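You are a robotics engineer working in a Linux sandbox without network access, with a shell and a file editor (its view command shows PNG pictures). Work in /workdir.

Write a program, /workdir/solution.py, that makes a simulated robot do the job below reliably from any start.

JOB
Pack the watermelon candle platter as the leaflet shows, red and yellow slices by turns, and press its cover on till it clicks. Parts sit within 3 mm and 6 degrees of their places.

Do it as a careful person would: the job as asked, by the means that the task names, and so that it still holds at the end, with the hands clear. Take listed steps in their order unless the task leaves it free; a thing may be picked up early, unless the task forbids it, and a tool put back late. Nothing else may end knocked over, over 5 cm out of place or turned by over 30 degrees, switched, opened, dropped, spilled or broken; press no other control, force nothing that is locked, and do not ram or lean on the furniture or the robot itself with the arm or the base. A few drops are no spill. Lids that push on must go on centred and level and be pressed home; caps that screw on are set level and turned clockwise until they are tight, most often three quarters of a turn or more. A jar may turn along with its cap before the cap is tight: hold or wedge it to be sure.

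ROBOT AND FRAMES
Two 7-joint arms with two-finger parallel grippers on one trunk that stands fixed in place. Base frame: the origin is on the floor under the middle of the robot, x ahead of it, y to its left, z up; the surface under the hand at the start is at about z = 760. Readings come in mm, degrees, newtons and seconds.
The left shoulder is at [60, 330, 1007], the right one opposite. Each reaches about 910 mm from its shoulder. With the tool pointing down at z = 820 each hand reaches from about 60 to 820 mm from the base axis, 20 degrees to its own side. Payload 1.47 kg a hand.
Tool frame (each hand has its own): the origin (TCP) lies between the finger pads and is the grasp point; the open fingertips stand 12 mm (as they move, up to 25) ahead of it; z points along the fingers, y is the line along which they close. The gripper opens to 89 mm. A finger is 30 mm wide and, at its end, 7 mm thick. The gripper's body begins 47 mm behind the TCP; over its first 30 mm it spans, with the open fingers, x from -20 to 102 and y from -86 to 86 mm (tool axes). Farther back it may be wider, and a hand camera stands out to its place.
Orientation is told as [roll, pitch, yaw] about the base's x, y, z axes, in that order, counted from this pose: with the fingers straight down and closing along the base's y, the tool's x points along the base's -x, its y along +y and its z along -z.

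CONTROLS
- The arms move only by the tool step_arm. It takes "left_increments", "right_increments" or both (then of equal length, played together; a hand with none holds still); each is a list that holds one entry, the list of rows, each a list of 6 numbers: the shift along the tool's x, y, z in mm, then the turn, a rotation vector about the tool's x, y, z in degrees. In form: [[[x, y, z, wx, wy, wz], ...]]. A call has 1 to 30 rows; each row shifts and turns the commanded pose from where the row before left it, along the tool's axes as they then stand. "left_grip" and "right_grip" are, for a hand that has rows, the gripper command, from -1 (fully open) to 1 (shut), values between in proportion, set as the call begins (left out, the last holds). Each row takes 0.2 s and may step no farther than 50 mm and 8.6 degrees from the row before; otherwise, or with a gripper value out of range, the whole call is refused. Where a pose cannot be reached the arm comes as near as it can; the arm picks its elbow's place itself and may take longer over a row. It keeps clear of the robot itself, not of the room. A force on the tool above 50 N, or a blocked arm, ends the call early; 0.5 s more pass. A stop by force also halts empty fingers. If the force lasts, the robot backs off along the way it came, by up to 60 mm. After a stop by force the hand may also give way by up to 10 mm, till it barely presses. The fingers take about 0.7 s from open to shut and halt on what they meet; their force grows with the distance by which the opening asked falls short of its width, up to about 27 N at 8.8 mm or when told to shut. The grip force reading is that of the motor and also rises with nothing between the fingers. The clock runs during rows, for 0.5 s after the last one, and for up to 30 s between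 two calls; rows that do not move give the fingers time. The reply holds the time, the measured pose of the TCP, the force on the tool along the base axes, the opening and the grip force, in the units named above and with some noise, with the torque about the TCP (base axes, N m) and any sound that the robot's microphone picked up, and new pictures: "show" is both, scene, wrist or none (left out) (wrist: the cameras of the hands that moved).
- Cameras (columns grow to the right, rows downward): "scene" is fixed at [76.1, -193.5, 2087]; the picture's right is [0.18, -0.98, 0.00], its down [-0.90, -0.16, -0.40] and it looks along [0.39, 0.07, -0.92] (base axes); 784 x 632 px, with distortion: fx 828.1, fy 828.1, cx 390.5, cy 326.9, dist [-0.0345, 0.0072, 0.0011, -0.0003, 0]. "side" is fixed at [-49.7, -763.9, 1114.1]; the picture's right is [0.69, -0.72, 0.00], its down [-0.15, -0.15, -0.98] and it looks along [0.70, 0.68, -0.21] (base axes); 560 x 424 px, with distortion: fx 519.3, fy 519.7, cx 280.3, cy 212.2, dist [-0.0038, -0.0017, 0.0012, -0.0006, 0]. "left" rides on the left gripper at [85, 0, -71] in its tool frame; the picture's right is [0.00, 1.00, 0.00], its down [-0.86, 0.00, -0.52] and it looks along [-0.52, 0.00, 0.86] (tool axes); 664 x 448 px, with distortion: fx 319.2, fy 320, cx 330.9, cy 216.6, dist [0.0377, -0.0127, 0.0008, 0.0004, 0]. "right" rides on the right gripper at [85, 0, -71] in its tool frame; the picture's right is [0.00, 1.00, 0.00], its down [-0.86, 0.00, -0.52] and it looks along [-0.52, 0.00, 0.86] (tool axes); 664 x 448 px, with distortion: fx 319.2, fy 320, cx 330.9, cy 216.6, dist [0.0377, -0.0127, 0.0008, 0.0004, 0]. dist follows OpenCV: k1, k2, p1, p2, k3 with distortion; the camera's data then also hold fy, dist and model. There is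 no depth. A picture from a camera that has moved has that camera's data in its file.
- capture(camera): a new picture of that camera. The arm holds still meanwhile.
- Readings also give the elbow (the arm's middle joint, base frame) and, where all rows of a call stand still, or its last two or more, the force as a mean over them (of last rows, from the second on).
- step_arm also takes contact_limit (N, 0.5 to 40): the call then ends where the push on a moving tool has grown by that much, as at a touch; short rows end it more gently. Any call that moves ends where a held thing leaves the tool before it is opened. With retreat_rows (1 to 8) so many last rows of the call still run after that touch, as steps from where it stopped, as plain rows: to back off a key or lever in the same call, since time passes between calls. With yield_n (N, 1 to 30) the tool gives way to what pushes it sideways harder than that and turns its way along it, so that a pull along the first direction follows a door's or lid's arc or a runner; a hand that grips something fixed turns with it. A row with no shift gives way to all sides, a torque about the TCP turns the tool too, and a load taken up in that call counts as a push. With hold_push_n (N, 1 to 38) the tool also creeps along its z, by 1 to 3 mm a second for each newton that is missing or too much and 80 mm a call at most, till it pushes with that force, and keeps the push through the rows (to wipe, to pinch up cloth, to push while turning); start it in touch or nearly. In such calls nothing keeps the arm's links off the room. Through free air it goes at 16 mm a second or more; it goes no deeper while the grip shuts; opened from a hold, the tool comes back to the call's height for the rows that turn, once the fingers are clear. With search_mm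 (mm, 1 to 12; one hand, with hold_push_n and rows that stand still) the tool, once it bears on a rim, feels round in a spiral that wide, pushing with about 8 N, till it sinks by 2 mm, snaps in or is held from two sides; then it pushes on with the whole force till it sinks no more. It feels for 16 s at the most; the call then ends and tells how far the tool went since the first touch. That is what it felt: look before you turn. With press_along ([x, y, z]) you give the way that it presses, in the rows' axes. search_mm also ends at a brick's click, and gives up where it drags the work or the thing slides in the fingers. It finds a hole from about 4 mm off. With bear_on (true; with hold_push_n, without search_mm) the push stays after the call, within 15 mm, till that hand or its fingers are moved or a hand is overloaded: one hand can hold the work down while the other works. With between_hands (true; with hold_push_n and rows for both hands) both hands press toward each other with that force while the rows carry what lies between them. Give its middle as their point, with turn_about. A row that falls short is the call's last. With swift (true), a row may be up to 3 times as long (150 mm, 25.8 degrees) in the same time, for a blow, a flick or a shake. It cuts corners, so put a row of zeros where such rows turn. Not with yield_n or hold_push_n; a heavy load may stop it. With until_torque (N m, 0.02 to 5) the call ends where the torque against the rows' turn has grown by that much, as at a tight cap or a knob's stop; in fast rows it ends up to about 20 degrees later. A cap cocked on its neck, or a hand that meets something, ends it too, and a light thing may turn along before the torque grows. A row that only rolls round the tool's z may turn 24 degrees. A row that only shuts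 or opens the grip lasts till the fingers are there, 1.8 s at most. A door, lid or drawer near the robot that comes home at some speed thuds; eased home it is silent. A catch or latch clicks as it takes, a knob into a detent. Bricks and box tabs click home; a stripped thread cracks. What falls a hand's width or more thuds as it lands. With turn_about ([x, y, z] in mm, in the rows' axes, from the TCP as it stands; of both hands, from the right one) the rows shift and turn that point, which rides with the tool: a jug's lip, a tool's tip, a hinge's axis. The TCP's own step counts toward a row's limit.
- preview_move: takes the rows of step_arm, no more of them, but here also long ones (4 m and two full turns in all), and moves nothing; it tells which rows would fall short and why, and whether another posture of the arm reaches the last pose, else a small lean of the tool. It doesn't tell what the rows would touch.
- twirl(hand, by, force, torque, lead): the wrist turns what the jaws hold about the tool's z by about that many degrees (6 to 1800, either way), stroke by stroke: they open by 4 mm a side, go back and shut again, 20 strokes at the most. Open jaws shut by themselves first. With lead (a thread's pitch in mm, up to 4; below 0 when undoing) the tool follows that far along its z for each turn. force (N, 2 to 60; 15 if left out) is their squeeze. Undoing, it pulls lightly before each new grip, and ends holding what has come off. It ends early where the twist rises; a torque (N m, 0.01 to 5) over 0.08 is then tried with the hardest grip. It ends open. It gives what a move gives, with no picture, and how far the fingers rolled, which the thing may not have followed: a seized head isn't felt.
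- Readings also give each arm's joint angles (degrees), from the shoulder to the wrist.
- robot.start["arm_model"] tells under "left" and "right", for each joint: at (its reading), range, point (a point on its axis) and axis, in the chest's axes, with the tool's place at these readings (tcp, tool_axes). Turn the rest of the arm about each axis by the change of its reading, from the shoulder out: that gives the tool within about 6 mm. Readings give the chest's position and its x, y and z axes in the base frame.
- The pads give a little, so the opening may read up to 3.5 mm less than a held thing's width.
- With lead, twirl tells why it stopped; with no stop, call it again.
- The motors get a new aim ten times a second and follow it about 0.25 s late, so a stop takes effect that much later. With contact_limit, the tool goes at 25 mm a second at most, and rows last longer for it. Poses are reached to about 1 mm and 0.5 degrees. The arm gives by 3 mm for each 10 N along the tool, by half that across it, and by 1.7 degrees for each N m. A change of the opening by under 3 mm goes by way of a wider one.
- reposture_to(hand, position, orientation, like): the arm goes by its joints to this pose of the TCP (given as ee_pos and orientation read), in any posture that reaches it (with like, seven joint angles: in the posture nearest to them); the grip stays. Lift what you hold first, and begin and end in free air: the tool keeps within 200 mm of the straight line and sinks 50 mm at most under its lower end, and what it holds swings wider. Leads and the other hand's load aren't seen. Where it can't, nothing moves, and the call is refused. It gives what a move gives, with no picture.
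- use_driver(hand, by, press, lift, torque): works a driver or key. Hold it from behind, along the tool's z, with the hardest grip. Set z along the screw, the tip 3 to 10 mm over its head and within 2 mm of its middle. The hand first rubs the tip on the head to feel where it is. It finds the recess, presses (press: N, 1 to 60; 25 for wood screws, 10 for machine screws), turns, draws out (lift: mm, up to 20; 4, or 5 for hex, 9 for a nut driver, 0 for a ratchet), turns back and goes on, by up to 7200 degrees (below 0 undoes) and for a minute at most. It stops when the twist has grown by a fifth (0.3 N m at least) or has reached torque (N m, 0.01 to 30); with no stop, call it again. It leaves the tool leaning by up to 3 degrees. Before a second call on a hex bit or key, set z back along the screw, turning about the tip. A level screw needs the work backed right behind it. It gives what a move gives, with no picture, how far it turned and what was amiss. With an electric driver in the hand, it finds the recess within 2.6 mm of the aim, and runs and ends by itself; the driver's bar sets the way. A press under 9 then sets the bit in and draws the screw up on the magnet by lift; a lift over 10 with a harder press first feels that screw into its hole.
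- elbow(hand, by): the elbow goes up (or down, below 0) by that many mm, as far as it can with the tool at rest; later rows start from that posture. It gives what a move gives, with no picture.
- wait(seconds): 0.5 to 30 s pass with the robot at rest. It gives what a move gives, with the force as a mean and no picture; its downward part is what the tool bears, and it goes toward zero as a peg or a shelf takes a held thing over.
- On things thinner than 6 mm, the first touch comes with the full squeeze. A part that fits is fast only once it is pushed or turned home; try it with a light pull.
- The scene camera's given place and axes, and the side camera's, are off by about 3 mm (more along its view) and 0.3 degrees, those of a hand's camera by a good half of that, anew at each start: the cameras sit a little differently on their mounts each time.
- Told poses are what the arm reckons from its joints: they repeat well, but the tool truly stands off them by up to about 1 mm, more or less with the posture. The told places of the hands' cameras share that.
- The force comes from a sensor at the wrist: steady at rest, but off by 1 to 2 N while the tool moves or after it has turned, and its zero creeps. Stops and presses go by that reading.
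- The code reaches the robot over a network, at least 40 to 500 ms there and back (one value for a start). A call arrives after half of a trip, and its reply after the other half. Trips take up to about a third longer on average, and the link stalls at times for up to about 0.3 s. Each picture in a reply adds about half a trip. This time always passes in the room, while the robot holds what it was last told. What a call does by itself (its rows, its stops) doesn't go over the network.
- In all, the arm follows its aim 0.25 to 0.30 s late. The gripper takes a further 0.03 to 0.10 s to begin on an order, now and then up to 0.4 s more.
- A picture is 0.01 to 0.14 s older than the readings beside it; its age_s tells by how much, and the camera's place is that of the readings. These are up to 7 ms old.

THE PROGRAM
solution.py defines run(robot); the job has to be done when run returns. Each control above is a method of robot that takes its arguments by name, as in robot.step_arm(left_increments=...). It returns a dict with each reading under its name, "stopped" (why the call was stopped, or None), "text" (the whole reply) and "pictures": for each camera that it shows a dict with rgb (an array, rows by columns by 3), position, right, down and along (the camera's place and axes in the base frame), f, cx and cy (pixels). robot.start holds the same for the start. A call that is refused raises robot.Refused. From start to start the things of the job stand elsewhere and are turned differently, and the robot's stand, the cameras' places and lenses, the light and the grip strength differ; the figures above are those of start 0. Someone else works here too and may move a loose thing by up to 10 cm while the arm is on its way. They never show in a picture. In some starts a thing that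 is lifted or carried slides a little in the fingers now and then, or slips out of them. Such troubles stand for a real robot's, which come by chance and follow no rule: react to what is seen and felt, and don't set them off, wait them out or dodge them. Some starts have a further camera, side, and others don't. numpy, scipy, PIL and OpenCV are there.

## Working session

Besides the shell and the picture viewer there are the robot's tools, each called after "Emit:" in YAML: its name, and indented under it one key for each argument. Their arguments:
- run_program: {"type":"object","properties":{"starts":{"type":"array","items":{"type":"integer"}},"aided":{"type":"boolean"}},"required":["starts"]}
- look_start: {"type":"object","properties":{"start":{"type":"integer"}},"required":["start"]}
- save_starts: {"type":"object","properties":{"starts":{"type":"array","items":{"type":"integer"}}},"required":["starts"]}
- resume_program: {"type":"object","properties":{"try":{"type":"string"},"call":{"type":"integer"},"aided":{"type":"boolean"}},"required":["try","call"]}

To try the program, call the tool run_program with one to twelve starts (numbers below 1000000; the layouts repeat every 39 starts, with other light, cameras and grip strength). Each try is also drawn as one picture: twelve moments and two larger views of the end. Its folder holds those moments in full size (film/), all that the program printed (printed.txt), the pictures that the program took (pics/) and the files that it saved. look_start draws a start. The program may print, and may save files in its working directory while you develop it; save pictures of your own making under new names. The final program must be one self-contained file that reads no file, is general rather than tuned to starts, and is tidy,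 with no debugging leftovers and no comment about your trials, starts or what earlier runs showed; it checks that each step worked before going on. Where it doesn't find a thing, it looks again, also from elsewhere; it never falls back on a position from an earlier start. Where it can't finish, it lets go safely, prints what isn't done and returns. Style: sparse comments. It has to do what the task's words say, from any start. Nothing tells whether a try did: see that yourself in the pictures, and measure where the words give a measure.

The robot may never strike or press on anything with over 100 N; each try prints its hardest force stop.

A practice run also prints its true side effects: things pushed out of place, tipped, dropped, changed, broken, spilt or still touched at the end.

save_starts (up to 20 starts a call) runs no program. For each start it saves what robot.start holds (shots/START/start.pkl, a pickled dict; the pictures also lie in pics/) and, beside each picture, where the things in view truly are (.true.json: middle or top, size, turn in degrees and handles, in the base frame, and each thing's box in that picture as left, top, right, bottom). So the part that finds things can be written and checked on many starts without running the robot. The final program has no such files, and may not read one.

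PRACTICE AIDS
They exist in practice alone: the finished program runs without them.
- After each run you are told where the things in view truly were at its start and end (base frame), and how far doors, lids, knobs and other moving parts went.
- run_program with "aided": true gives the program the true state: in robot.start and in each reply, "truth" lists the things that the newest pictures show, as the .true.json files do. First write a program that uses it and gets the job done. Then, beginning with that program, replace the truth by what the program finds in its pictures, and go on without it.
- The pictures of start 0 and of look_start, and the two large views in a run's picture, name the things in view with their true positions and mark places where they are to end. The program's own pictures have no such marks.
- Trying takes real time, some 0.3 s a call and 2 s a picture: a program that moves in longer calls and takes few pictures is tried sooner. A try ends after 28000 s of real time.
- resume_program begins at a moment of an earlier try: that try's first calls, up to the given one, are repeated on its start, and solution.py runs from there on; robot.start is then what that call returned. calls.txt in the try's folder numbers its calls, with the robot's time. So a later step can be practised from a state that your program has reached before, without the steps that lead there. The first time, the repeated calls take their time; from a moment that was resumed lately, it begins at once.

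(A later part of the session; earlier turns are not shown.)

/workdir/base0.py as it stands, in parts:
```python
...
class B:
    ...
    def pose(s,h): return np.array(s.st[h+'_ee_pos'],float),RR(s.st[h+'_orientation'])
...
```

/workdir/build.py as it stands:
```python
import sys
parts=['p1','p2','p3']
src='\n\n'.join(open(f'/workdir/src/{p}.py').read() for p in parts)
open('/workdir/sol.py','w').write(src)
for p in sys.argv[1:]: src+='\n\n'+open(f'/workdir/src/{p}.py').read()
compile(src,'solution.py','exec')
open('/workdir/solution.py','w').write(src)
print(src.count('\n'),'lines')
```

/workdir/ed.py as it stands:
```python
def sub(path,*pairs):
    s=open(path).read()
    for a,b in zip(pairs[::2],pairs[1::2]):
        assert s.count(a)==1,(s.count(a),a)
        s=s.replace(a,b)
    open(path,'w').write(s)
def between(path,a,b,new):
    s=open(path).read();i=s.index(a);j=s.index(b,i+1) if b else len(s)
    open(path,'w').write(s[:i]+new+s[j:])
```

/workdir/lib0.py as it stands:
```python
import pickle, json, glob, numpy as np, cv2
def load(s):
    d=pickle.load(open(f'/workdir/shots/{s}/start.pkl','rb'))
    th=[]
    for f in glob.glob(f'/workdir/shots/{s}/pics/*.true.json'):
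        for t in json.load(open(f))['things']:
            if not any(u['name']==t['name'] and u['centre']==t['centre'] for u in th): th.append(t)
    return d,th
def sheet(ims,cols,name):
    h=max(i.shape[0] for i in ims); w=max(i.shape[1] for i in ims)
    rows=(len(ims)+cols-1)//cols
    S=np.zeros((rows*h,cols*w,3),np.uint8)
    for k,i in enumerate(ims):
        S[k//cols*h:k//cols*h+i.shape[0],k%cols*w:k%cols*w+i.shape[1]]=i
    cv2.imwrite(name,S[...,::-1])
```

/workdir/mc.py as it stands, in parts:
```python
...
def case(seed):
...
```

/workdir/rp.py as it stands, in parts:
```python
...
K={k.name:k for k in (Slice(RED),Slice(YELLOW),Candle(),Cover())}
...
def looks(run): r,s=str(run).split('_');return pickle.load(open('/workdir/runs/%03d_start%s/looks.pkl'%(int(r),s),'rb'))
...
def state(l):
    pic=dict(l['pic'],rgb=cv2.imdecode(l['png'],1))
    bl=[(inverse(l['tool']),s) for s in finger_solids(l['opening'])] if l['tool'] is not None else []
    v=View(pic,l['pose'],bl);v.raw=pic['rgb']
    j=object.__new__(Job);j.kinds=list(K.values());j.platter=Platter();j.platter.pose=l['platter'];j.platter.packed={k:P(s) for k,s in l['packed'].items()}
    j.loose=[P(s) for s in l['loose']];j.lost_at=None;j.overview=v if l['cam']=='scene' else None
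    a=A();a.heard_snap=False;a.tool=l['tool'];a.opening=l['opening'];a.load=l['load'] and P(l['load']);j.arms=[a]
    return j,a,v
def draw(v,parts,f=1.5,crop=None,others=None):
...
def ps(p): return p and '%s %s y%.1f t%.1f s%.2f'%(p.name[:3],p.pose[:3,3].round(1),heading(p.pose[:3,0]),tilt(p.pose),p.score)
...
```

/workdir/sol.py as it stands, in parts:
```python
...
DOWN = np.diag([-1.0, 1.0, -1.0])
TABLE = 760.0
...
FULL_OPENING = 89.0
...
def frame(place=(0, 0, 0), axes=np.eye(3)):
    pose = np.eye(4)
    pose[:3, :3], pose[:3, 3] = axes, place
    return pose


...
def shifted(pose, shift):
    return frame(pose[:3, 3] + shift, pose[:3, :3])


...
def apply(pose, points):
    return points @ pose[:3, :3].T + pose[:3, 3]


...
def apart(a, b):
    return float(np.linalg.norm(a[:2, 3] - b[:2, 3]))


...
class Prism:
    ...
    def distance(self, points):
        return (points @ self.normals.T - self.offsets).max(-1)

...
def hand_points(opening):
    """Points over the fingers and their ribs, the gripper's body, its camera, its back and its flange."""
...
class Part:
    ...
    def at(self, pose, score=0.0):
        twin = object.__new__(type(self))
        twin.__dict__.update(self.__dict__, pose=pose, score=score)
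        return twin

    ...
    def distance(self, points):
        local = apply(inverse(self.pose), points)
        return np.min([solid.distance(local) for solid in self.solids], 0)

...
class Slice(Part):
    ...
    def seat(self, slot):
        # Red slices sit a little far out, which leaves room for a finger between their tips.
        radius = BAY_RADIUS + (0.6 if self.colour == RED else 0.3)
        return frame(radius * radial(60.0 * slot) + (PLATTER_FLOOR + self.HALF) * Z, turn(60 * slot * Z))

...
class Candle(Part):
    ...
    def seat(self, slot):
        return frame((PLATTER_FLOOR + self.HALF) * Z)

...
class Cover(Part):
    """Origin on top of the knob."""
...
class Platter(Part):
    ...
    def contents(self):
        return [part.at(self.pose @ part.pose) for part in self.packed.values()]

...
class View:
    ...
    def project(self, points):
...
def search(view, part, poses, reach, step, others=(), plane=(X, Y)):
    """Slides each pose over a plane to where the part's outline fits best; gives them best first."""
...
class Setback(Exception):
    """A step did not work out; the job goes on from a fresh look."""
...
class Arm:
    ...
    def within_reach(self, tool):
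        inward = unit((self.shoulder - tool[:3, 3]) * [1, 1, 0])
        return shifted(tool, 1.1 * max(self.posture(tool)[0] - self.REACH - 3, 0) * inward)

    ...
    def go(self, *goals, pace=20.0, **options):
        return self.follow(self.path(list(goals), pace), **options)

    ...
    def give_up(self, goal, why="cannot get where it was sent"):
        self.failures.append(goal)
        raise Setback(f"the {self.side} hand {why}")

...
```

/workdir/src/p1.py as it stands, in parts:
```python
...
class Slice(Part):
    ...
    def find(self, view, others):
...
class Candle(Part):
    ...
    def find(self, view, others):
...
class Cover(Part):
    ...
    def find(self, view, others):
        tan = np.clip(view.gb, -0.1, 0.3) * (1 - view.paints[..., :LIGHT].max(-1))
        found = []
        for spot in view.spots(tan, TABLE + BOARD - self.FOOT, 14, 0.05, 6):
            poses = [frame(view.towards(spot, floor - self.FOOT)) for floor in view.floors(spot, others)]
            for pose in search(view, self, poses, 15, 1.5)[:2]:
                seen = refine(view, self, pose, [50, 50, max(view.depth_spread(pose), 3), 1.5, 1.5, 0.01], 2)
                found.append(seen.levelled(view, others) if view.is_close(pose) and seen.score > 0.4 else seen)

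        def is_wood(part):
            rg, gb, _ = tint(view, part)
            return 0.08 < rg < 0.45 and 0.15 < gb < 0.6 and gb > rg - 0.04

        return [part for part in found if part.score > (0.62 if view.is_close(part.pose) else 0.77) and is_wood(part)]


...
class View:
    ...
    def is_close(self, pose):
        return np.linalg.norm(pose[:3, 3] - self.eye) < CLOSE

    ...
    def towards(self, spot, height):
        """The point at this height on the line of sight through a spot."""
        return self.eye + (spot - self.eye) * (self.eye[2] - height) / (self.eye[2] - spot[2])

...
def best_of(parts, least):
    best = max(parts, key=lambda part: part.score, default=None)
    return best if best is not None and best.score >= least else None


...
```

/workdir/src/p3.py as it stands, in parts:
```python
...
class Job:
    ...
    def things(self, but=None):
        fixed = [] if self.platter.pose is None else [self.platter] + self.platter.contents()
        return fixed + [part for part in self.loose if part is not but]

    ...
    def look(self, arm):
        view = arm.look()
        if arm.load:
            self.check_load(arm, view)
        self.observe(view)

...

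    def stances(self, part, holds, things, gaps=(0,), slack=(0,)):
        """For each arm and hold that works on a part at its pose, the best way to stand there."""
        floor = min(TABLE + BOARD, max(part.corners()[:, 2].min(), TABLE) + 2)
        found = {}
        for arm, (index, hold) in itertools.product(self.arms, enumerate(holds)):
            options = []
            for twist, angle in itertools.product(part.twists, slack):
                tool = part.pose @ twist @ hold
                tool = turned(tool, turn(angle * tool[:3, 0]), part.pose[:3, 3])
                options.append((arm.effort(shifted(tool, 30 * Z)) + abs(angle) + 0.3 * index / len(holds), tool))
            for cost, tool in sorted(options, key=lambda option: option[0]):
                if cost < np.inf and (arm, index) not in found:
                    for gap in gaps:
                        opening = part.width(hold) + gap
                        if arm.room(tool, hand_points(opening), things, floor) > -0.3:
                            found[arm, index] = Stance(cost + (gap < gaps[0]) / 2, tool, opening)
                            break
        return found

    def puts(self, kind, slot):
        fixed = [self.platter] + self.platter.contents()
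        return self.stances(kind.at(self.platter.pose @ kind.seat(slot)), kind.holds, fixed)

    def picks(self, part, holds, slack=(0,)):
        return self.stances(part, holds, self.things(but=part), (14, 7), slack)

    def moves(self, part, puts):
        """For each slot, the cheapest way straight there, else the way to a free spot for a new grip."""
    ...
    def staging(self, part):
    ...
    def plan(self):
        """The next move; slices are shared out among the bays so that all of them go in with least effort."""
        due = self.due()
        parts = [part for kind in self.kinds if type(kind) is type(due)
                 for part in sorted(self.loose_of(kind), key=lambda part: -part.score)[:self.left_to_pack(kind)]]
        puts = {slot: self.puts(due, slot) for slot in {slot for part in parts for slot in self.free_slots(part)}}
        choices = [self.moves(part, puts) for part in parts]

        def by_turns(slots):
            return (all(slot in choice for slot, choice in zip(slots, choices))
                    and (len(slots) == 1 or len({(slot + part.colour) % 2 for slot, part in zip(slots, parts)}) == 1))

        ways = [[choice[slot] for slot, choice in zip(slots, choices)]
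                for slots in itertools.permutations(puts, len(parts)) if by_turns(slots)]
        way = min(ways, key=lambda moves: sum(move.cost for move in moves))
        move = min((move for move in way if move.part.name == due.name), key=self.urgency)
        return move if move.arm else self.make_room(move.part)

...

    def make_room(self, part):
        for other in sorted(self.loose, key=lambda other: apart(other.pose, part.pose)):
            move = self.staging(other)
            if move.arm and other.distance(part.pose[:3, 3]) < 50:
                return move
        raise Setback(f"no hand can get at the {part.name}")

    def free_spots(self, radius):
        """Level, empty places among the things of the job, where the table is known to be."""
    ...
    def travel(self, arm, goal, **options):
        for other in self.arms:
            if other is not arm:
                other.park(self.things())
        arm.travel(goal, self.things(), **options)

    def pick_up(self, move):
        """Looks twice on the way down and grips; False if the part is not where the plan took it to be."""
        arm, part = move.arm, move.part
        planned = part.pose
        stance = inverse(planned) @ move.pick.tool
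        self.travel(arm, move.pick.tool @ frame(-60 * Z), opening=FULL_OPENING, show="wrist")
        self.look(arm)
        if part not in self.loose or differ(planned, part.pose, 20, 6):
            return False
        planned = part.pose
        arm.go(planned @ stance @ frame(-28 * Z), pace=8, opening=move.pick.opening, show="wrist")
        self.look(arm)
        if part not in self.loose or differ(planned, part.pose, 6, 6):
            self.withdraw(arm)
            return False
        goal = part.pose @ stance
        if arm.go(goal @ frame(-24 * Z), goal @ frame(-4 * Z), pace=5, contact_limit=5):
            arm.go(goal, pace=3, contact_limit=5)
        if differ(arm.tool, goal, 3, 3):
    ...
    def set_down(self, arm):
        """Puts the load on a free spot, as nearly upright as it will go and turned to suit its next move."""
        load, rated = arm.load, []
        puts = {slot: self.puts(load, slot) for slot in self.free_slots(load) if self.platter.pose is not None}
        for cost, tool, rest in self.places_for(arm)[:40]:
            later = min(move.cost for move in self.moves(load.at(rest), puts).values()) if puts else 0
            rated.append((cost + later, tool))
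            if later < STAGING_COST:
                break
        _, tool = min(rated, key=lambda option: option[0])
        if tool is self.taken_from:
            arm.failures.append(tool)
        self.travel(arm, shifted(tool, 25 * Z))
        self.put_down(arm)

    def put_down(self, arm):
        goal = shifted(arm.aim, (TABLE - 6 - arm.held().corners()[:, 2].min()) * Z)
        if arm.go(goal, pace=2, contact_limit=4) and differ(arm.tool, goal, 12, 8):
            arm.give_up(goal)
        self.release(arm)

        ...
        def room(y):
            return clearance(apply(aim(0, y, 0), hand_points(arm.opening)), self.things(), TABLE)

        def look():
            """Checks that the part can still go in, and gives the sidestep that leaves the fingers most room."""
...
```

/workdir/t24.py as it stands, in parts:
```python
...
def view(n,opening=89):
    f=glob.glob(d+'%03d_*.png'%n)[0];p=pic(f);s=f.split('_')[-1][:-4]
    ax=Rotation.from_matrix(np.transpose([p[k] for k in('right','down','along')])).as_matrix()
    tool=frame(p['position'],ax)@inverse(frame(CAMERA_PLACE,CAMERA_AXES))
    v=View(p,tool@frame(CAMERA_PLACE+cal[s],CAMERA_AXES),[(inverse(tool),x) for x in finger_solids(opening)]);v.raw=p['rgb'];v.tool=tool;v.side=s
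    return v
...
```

View /workdir/v/a.png

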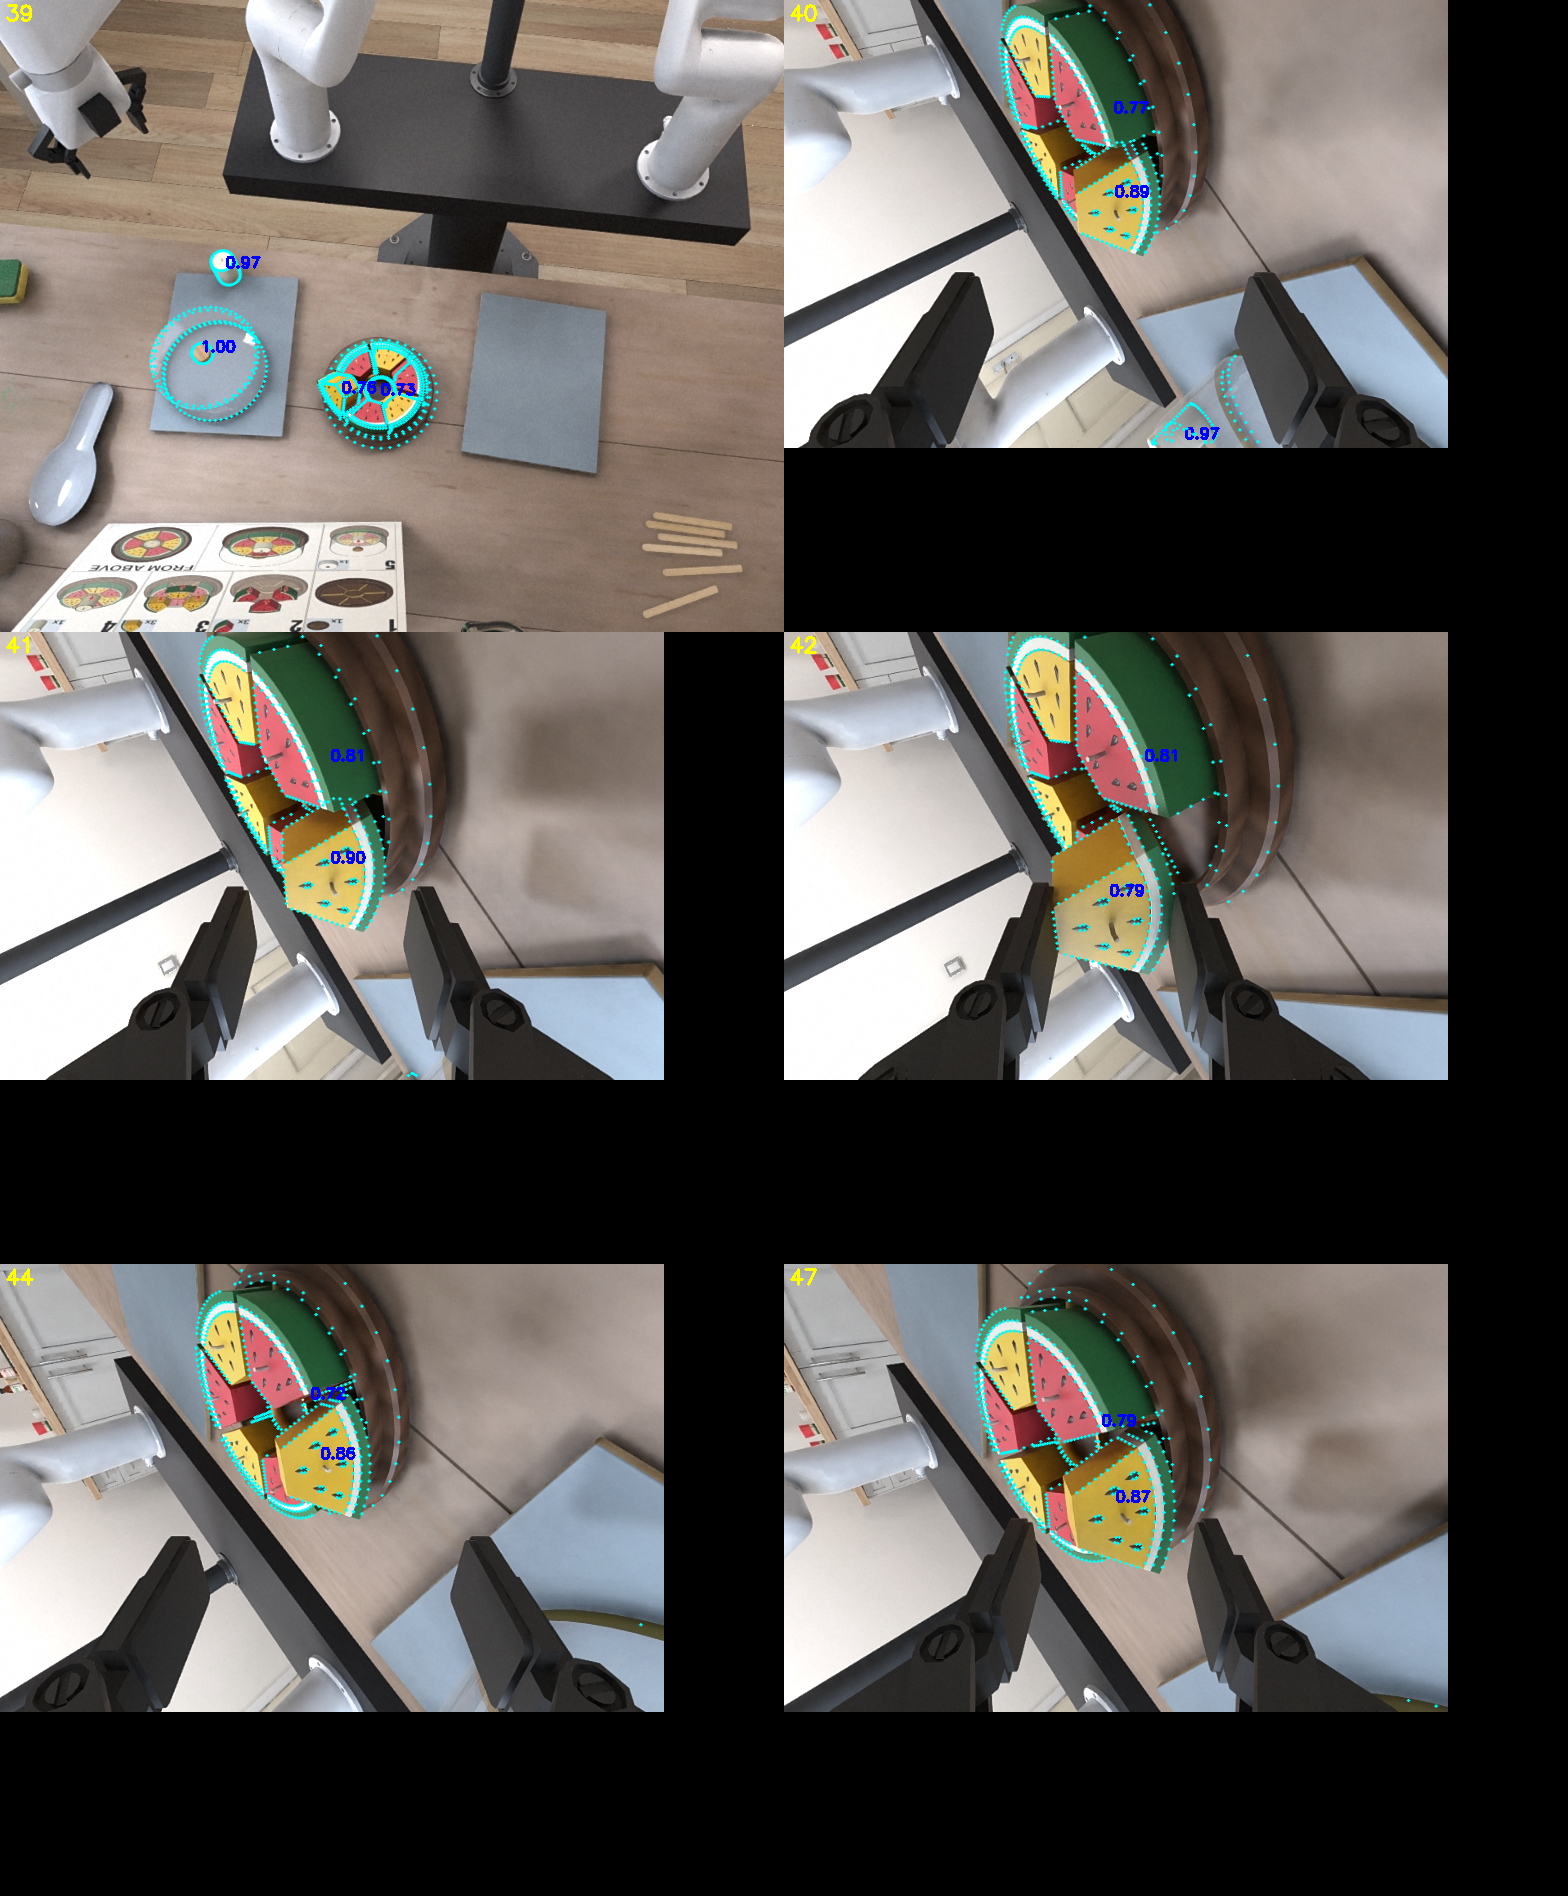

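```bash
cd /workdir && export OMP_NUM_THREADS=1 OPENBLAS_NUM_THREADS=1 && cat > t29.py <<'E'
from rp import *
c=Cover().at(frame([535,-378,857.7]))
for p,o in (([567.2,-259.3,867.6],[-50.3,5.3,-164.6]),([561.0,-261.9,869.8],[-51.6,11.4,-175.1]),([566.4,-261.0,866.4],[49.3,-5.3,15.3]),([600.9,-243.8,853.9],[-53.9,-10.0,-138.3]),([554.0,-265.3,875.1],[55.2,-9.9,1.3])):
    t=frame(p,Rotation.from_euler('xyz',o,degrees=True).as_matrix()@DOWN)
    for w in (89,58):
        H=hand_points(w);d=c.distance(apply(t,H));print(w,d.min().round(1),H[d.argmin()],end=' | ')
    print()
E
python3 t29.py; grep -n "^   loose" runs/020_start1648/log.txt | grep -o "^[0-9]*:\|cov \[[^|]*" | paste - - | awk '{k=$3 $4 $5; if(k!=p)print; p=k}'; cat mc.py | head -70
```

```text
89 -9.1 [-15.   66.5 -20.7] | 58 -7.7 [-20.  86. -47.] | 
89 -9.1 [-15.   66.5 -20.7] | 58 -9.1 [-20.  86. -47.] | 
89 -9.6 [ 19.  -66.5 -20.7] | 58 -7.4 [ 20. -86. -47.] | 
89 36.6 [-20.  86. -47.] | 58 36.6 [-20.  86. -47.] | 
89 -9.0 [ 20. -86. -47.] | 58 -9.0 [ 20. -86. -47.] | 
6:	cov [ 529.7 -385.2  849. ] y-0.0 t1.0 s1.00
283:	cov [ 523.3 -399.3  848.8] y-0.0 t0.0 s1.00 
443:	cov [ 529.5 -392.6  857.5] y-0.0 t0.0 s0.83
447:	cov [ 529.7 -392.6  857.6] y-0.0 t0.0 s0.81
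457:	464:
473:	cov [ 529.3 -138.6  862.2] y-0.0 t0.0 s0.83
# offline: dropped slices in random rests; plays the planner until a direct move exists
from rp import *
from tp import mk
import glob
def play(j,verbose=False):
    o=''
    for n in range(6):
        t0=time.time()
        try:m=j.plan()
        except Setback as e: return o+' FAIL'
        a=m.arm
        o+=' %s%s%s%d'%(m.part.name[0],a.side[0].upper(),'xyz'[abs(m.hold[:3,1]).argmax()],angle_between(m.pick.tool[:3,2],-Z))
        if m.slot is not None: return o+' ok'
        a.tool=a.aim=j.taken_from=m.pick.tool;a.load=m.part.at(inverse(m.hold));j.loose.remove(m.part);a.opening=m.part.width(m.hold)
        j.travel=lambda a,g:setattr(a,'tool',shifted(g,-25*Z));j.put_down=lambda a:None
        opts=j.places_for(a);j.places_for=lambda a:opts
        j.set_down(a);del j.places_for
        rest=next(r for c,t,r in opts if not differ(t,a.tool,.1,.1))
        if differ(rest,m.part.pose,1,1): rest=shifted(rest,-9*Z)
        j.loose.append(a.load.at(rest));a.load=None
        o+='>%d[%d %.0fs]'%(angle_between(a.tool[:3,2],-Z),heading(-rest[2]) if tilt(rest)>45 else -1,time.time()-t0)
    return o+' LOOP'
def case(seed):
    rng=np.random.default_rng(seed)
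    d=rng.choice(sorted(glob.glob('runs/01[34]_*')));s=int(d.split('start')[1])
    j=mk(s%39);j.overview=state(looks('%s_%d'%(d[5:8],s))[0])[2];j.on_table=[t.pose[:2,3] for t in j.things()]
    sl=[p for p in j.loose if isinstance(p,Slice)];sl.sort(key=lambda p:p.colour)
    n=rng.choice([2,5])
    for p,k in zip(sl[:n],[0,2,4,1,3]): j.loose.remove(p);j.platter.packed[k]=p.at(p.seat(k))
    p=sl[n];j.loose.remove(p);kind=seed%6
    R=(Slice.rests+[turn(180*X)])[kind]
    while True:
        f=rng.uniform();xy=f*p.pose[:2,3]+(1-f)*j.platter.pose[:2,3]+rng.normal(0,40,2)
        q=p.at(frame([*xy,TABLE-(p.solids[0].corners@R[2]).min()],turn(rng.uniform(0,360)*Z)@R))
        if all(t.distance(np.vstack([q.corners(),q.pose[:3,3]])).min()>0 and q.distance(t.corners()).min()>0 for t in j.things()):break
    j.loose.append(q)
    return j,'%d %s L%d %s d%d'%(seed,'up side side rind tip down'.split()[kind],s%39,xy.round(),apart(q.pose,j.platter.pose))
if __name__=='__main__':
    for seed in eval(sys.argv[1]):
        j,o=case(seed);print(o,play(j),flush=True)
```

```bash
cd /workdir && export OMP_NUM_THREADS=1 OPENBLAS_NUM_THREADS=1 && cat > e1.py <<'E'
from ed import sub
sub('src/p3.py','''    def stances(self, part, holds, things, gaps=(0,), slack=(0,)):''','''    def stances(self, part, holds, things, gaps=(0,), slack=(0,), way_in=(0,)):''',
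'''                        if arm.room(tool, hand_points(opening), things, floor) > -0.3:
''','''                        if all(arm.room(tool @ frame(-back * Z), hand_points(opening), things, floor) > -0.3
                               for back in way_in):
''',
'''        fixed = [self.platter] + self.platter.contents()
        return self.stances(kind.at(self.platter.pose @ kind.seat(slot)), kind.holds, fixed)
''','''        staying = [thing for thing in self.things() if thing not in self.loose or type(thing) is not type(kind)]
        return self.stances(kind.at(self.platter.pose @ kind.seat(slot)), kind.holds, staying)
''',
'''self.things(but=part), (14, 7), slack)''','''self.things(but=part), (14, 7), slack, (0, 30, 60))''',
'''        choices = [self.moves(part, puts) for part in parts]
''','''        bystanders = [part for part in self.loose if type(part) is not type(due)]
        if not all(puts.values()) and self.beside(self.platter, bystanders, 115):
            return self.make_room(self.beside(self.platter, bystanders, 115))
        choices = [self.moves(part, puts) for part in parts]
''',
'''else self.make_room(move.part)''','''else self.make_room(self.beside(move.part, self.loose, 50))''',
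'''    def make_room(self, part):
        for other in sorted(self.loose, key=lambda other: apart(other.pose, part.pose)):
            move = self.staging(other)
            if move.arm and other.distance(part.pose[:3, 3]) < 50:
                return move
        raise Setback(f"no hand can get at the {part.name}")
''','''    @staticmethod
    def beside(thing, parts, gap):
        near = [part for part in parts if part.distance(thing.pose[:3, 3]) < gap]
        return sorted(near, key=lambda part: apart(part.pose, thing.pose))

    def make_room(self, parts):
        for move in map(self.staging, parts):
            if move.arm:
                return move
        raise Setback(f"no hand can get at the {parts[0].name}")
''',
'''    def pick_up(self, move):''','''    def hover(self, arm, stance):
        """Goes to look at a part; close to other things, with the fingers less open and by feel."""
        goal = stance.tool @ frame(-60 * Z)
        if arm.room(goal, hand_points(FULL_OPENING), self.things(), TABLE) > 18:
            self.travel(arm, goal, opening=FULL_OPENING, show="wrist")
        else:
            self.travel(arm, shifted(goal, 30 * Z), opening=stance.opening)
            if not arm.go(arm.within_reach(goal), pace=5, contact_limit=6, show="wrist"):
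                arm.give_up(stance.tool, "met something on its way")
        self.look(arm)

    def pick_up(self, move):''',
'''        self.travel(arm, move.pick.tool @ frame(-60 * Z), opening=FULL_OPENING, show="wrist")
        self.look(arm)
''','''        self.hover(arm, move.pick)
''',
'''frame(-28 * Z), pace=8, opening=move.pick.opening, show="wrist")''','''frame(-28 * Z), pace=5, opening=move.pick.opening, contact_limit=6, show="wrist")''')
E
python3 e1.py && python3 build.py dev && cat tp.py ev.py | head -90; ls shots | wc -l
```

```text
1629 lines
import sys,time
from sol import *
from lib0 import load
class R: Refused=KeyError
def mk(s):
    d,th=load(s);r=R();r.start=d;Arm.calibrate=lambda *a:None;j=Job(r)
    for t in th:
        n=t['name']
        if n in('red slice candle','yellow slice candle'): j.loose.append(j.kinds[n[0]=='y'].at(frame(t['centre'],turn(t['yaw']*Z))))
        if n=='round white candle': j.loose.append(Candle().at(frame(t['centre'],turn(t['yaw']*Z)@turn(t['tilt']*X))))
        if n=='clear platter cover': j.loose.append(Cover().at(frame(t['centre']+44.3*Z)))
        if n=='round gift platter': j.platter.pose=frame([*t['centre'][:2],760],turn(t['yaw']*Z))
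    return j
if __name__=='__main__':
  for s in eval(sys.argv[1]):
    j=mk(s);o='';t0=time.time()
    for k in range(8):
        try:m=j.plan()
        except Setback as e: o+=str(e);break
        slot=m.slot if m.slot is not None else j.free_slots(m.part)[0]
        o+=' %s%s%d:%.1f'%(m.part.name[0],m.arm.side[0].upper(),round(angle_between(m.hold[:3,2],-Z)),m.cost)
        P=m.arm.route(m.pick.tool@frame(-60*Z),j.things());rows=np.array(m.arm.rows(P))
        assert np.linalg.norm(rows[:,:3],axis=1).max()<50 and np.linalg.norm(rows[:,3:],axis=1).max()<8.6
        j.loose.remove(m.part);j.platter.packed[slot]=m.part.at(m.part.seat(slot))
    print(s,o,'%.1fs'%(time.time()-t0))
# evaluate vision vs truth on recorded looks
from rp import *
def true_of(l,p):
    key={'red':'red slice','yel':'yellow slice','whi':'round white','cov':'clear platter'}[p.name[:3]]
    c=p.pose[:3,3]-(44.2*p.pose[:3,2] if key[0]=='c' else 0)
    T=[t for t in l['truth'] or [] if t['name'].startswith(key)]
    if not T:return None
    t=min(T,key=lambda t:np.linalg.norm(t['centre']-c))
    return np.r_[c-t['centre'],tilt(p.pose)-t.get('tilt',0),wrap(heading(p.pose[:3,0])-t['yaw']) if 'slice' in key else 0]
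if __name__=='__main__':
  R={}
  for r in sys.argv[1:]:
    for i,l in enumerate(looks(r)[:24 if r=='9_4' else 120]):
        j,a,v=state(l)
        try:
            if a.load:j.check_load(a,v)
        except Setback as e:print(r,i,e)
        before={id(p):p.pose for p in j.loose};old=list(j.loose)
        j.observe(v)
        items=[('loose',p) for p in j.loose if before.get(id(p)) is not p.pose]+([('held',a.load.at(a.held().pose,a.load.score))] if a.load else [])
        for w,p in items:
            e=true_of(l,p)
            if e is None:continue
            sc=v.scale(p.pose[:3,3]);k=(w,p.name.split()[-1],'scene' if l['cam']=='scene' else 'far' if sc<1.4 else 'near')
            R.setdefault(k,[]).append(np.r_[e,p.score])
            if k[2]=='near' and (np.linalg.norm(e[:3])>4 or abs(e[3])>3 or abs(e[4])>3):print(r,i,k,e.round(1),'s%.2f'%p.score)
        for s,p in j.platter.packed.items():
            if p.pose is not l['packed'].get(s,(0,0))[1]:R.setdefault(('packed',p.name.split()[-1],''),[]).append([0]*5+[p.score])
  for k,e in sorted(R.items()):
    e=np.array(e);print(k,len(e),'mean',e[:,:5].mean(0).round(1),'sd',e[:,:5].std(0).round(1),'score',np.percentile(e[:,5],[0,10,50]).round(2))
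40
```

```bash
cd /workdir && export OMP_NUM_THREADS=1 OPENBLAS_NUM_THREADS=1 && cat > e1.py <<'E'
from ed import sub
sub('src/p3.py','''        bystanders = [part for part in self.loose if type(part) is not type(due)]
        if not all(puts.values()) and self.beside(self.platter, bystanders, 115):
            return self.make_room(self.beside(self.platter, bystanders, 115))
''','''        in_the_way = [part for part in self.beside(self.platter, 110) if type(part) is not type(due)]
        if in_the_way and not all(puts.values()):
            return self.make_room(in_the_way)
''','''self.beside(move.part, self.loose, 50)''','''self.beside(move.part, 50)''',
'''    @staticmethod
    def beside(thing, parts, gap):
        near = [part for part in parts if''','''    def beside(self, thing, gap):
        near = [part for part in self.loose if''')
sub('src/p1.py','''            poses = [frame(view.towards(spot, floor - self.FOOT)) for floor in view.floors(spot, others)]
''','''            # From afar, heights cannot be told apart, and the higher one is the safer guess.
            floors = view.floors(spot, others)[0 if view.is_close(frame(spot)) else -1:]
            poses = [frame(view.towards(spot, floor - self.FOOT)) for floor in floors]
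''')
E
python3 e1.py && python3 build.py dev && cat > t30.py <<'E'
from rp import *
import glob
for f in sorted(glob.glob('runs/0[12][0346]_*/looks.pkl')):
    L=pickle.load(open(f,'rb'))
    if len(L)<2 or L[0]['cam']!='scene' or L[1]['platter'] is None:continue
    j,a,_=state(L[1]);v=state(L[0])[2]
    old=[p for p in j.loose if isinstance(p,Cover)];j.loose=[p for p in j.loose if p not in old]
    new=best_of(K['cover'].find(v,j.things()),0)
    if not new or not old or new.score<old[0].score-.04 or apart(new.pose,old[0].pose)>12: print(f,[ps(p) for p in old],ps(new))
print('done')
E
(python3 t30.py > o1.txt &  python3 tp.py 'range(39)' > o2.txt; wait); cat o1.txt; awk '{m=0; for(i=2;i<NF;i++){split($i,a,":"); if(a[2]>m)m=a[2]}; if(m>4.3||NF!=10)print}' o2.txt; tail -1 o2.txt
```

```text
1630 lines
runs/014_start152/looks.pkl [] None
done
4  rL0:2.2 rL30:4.0 rL30:3.9 yL30:3.9 yL30:4.1 yR30:4.5 wR0:1.1 cR0:1.5 3.1s
16  rL0:1.0 rL0:1.0 rL0:1.1 yL0:1.1 yL0:1.1 yR0:1.2 wR90:29.8 cR0:1.0 1.4s
17  rL0:1.1 rL0:1.3 rR15:2.4 yL0:1.2 yR0:2.2 yL30:4.4 wR0:1.0 cR0:1.1 2.5s
30  rL0:2.1 rL30:4.2 rL30:4.0 yR30:3.9 yL30:4.8 yL30:3.9 wR0:1.5 cR0:1.9 2.9s
37  rL0:1.1 rR0:1.5 rL15:2.5 yL0:1.1 yR0:1.3 yL0:1.4 wR90:29.5 cR0:1.1 1.7s
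38  rL0:1.1 rL0:1.8 rL15:2.4 yL0:1.3 yL0:1.8 yR30:4.1 wL0:1.3 cR25:3.1 2.7s
```

```bash
cd /workdir && export OMP_NUM_THREADS=1 OPENBLAS_NUM_THREADS=1 && (timeout 550 python3 mc.py 'range(0,24)' > o1.txt &  timeout 550 python3 mc.py 'range(24,48)' > o2.txt; wait); cat o1.txt o2.txt | wc -l;  cat o1.txt o2.txt | grep -v ' ok$' | cut -c1-200
```

```text
48
35 down L19 [561.  59.] d161  rRx59>41[-119 3s] rRz0>0[-119 5s] rRz0>0[-119 5s] rRz0>0[-119 5s] rRz0>0[-119 5s] rRz0>0[-119 5s] LOOP
```

```bash
cd /workdir && export OMP_NUM_THREADS=1 OPENBLAS_NUM_THREADS=1 && cat > t31.py <<'E'
from mc import *
j,o=case(35);v=j.overview
sp=j.free_spots(35);print(o,sp)
im=draw(v,j.things(),1.5)
for s in sp: cv2.circle(im,tuple((v.project(s)*1.5).astype(int)),6,(255,0,0),2)
sheet([im],1,'v/a.png')
E
python3 t31.py
```

```text
35 down L19 [561.  59.] d161 []
```

View /workdir/v/a.png

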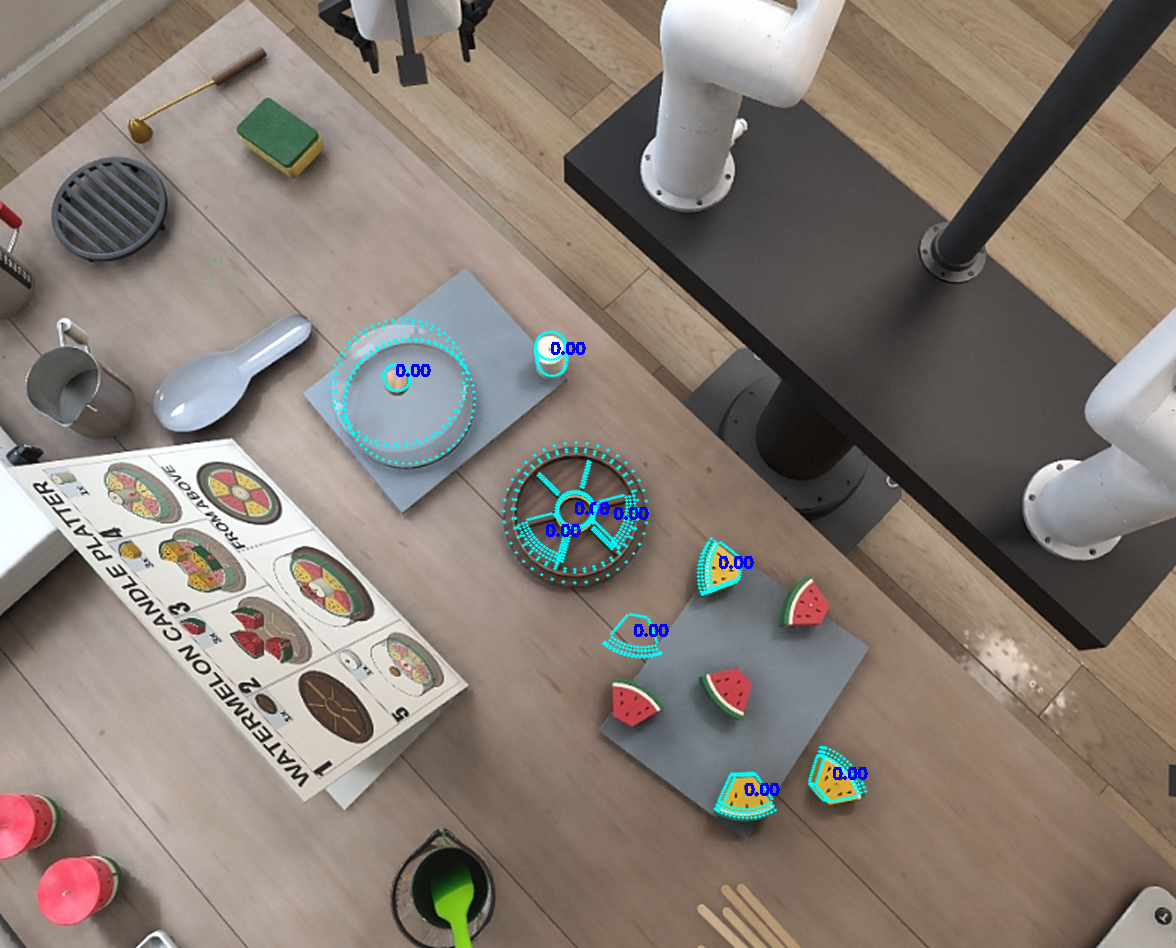

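```bash
cd /workdir && cat > e1.py <<'E'
from ed import sub
sub('src/p3.py','''        if tool is self.taken_from:
            arm.failures.append(tool)
        self.travel(arm, shifted(tool, 25 * Z))
        self.put_down(arm)
''','''        self.travel(arm, shifted(tool, 25 * Z))
        self.put_down(arm)
        if tool is self.taken_from:
            arm.give_up(tool, f"found no better spot for the {load.name}")
''')
E
python3 e1.py && python3 build.py dev && sed -n '134,140p' runs/020_start1648/calls.txt
```

```text
1630 lines
134 239.0 s step_arm
135 240.0 s step_arm
136 241.4 s step_arm
137 242.8 s step_arm
138 244.2 s preview_move
139 249.0 s step_arm
140 249.8 s step_arm
```

Emit:
resume_program:
  try: "020_start1648"
  call: 137

```text
start 1648: the program ran to its end; ended at 422 s after 96 calls; force stops 0; side effects: none; picture: runs/021_start1648/film.png
truly, at the start (base frame, mm): round gift platter middle [530.0, -140.0, 772.0], turned -70.0 degrees; round white candle middle [367.0, -402.0, 796.0], turned 151.0 degrees; red slice candle middle [400.0, 214.0, 782.0], turned 83.0 degrees; yellow slice candle middle [321.0, 18.0, 779.0], turned -43.0 degrees; red slice candle middle [597.0, 51.0, 785.0], turned -78.0 degrees; yellow slice candle middle [486.0, 147.0, 785.0], turned 93.0 degrees; red slice candle middle [481.0, 53.0, 785.0], turned -81.0 degrees; yellow slice candle middle [571.0, 142.0, 785.0], turned 85.0 degrees; clear platter cover middle [535.0, -378.0, 813.0], turned -86.0 degrees; slice candle board middle [484.0, 100.0, 764.0], turned -93.0 degrees; platter cover board middle [495.0, -381.0, 764.0], turned -86.0 degrees
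truly, at the end (base frame, mm): round gift platter middle [530.0, -140.0, 772.0], turned -70.0 degrees; round white candle middle [531.0, -141.0, 801.0], turned 172.0 degrees; red slice candle middle [515.0, -96.0, 790.0], turned 110.0 degrees; yellow slice candle middle [547.0, -184.0, 790.0], turned -70.0 degrees; red slice candle middle [499.0, -176.0, 790.0], turned -131.0 degrees; yellow slice candle middle [484.0, -131.0, 790.0], turned 169.0 degrees; red slice candle middle [577.0, -148.0, 790.0], turned -9.0 degrees; yellow slice candle middle [561.0, -105.0, 790.0], turned 49.0 degrees; clear platter cover middle [530.0, -140.0, 819.0], turned -67.0 degrees; kitchen scale middle [450.0, 680.0, 769.0], turned -90.0 degrees; platter cover board middle [495.0, -381.0, 764.0], turned -86.0 degrees; sponge middle [425.0, -780.0, 776.0]; wax pellet tub middle [645.0, 690.0, 815.0], turned -70.0 degrees
truly, parts that move: kitchen scale tare button slides from 0 (shut) to 2 (open) mm: -0 at the start, -0 to -0 on the way, -0 at the end
Setback: the yellow slice slipped out of the fingers
The platter is packed and its cover has clicked on.
```

```bash
cd /workdir && ./sm 21; python3 - <<'E'
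import re,glob
# largest force readings per try
for f in sorted(glob.glob('/workdir/runs/02[01]_*/log.txt')):
    r=[]
    for l in open(f):
        m=re.search(r'#(\d+) .* F \[(.*?)\]',l)
        if m:
            F=[float(x) for x in m[2].split(',')];n=sum(x*x for x in F)**.5
            if n>9: r.append((int(m[1]),round(n)))
    print(f[14:-8],r)
E
```

```text
== 021_start1648 END calls 94 looks 29 cpu 28 real 226
 S rR0>4 yR0>N(t62) {L11 [-0.9, -2.8, 2.8] [-0.9, -2.2, -0.6] 0.78} [#33 L11 the yellow slice slipped out of the fingers] S yL30>5(t14) yR0>5(t9) t wR0>w {L22 [0.2, -0.2, -0.3] [-0.2, -0.8, -0.0] 0.67} t cR0>c <snap> t
020_start1576 []
020_start1636 []
020_start1648 [(139, 26), (140, 26), (147, 31), (148, 30), (156, 26), (157, 26)]
020_start1681 [(134, 17), (135, 13)]
020_start1746 [(170, 16), (171, 12)]
020_start1761 [(141, 18), (142, 13)]
020_start1832 [(153, 16), (154, 13)]
020_start1850 [(154, 18), (155, 13)]
020_start1895 [(137, 19), (138, 14)]
020_start1914 [(154, 15), (155, 10)]
020_start1974 [(141, 15), (142, 12)]
020_start2063 []
021_start1648 []
```

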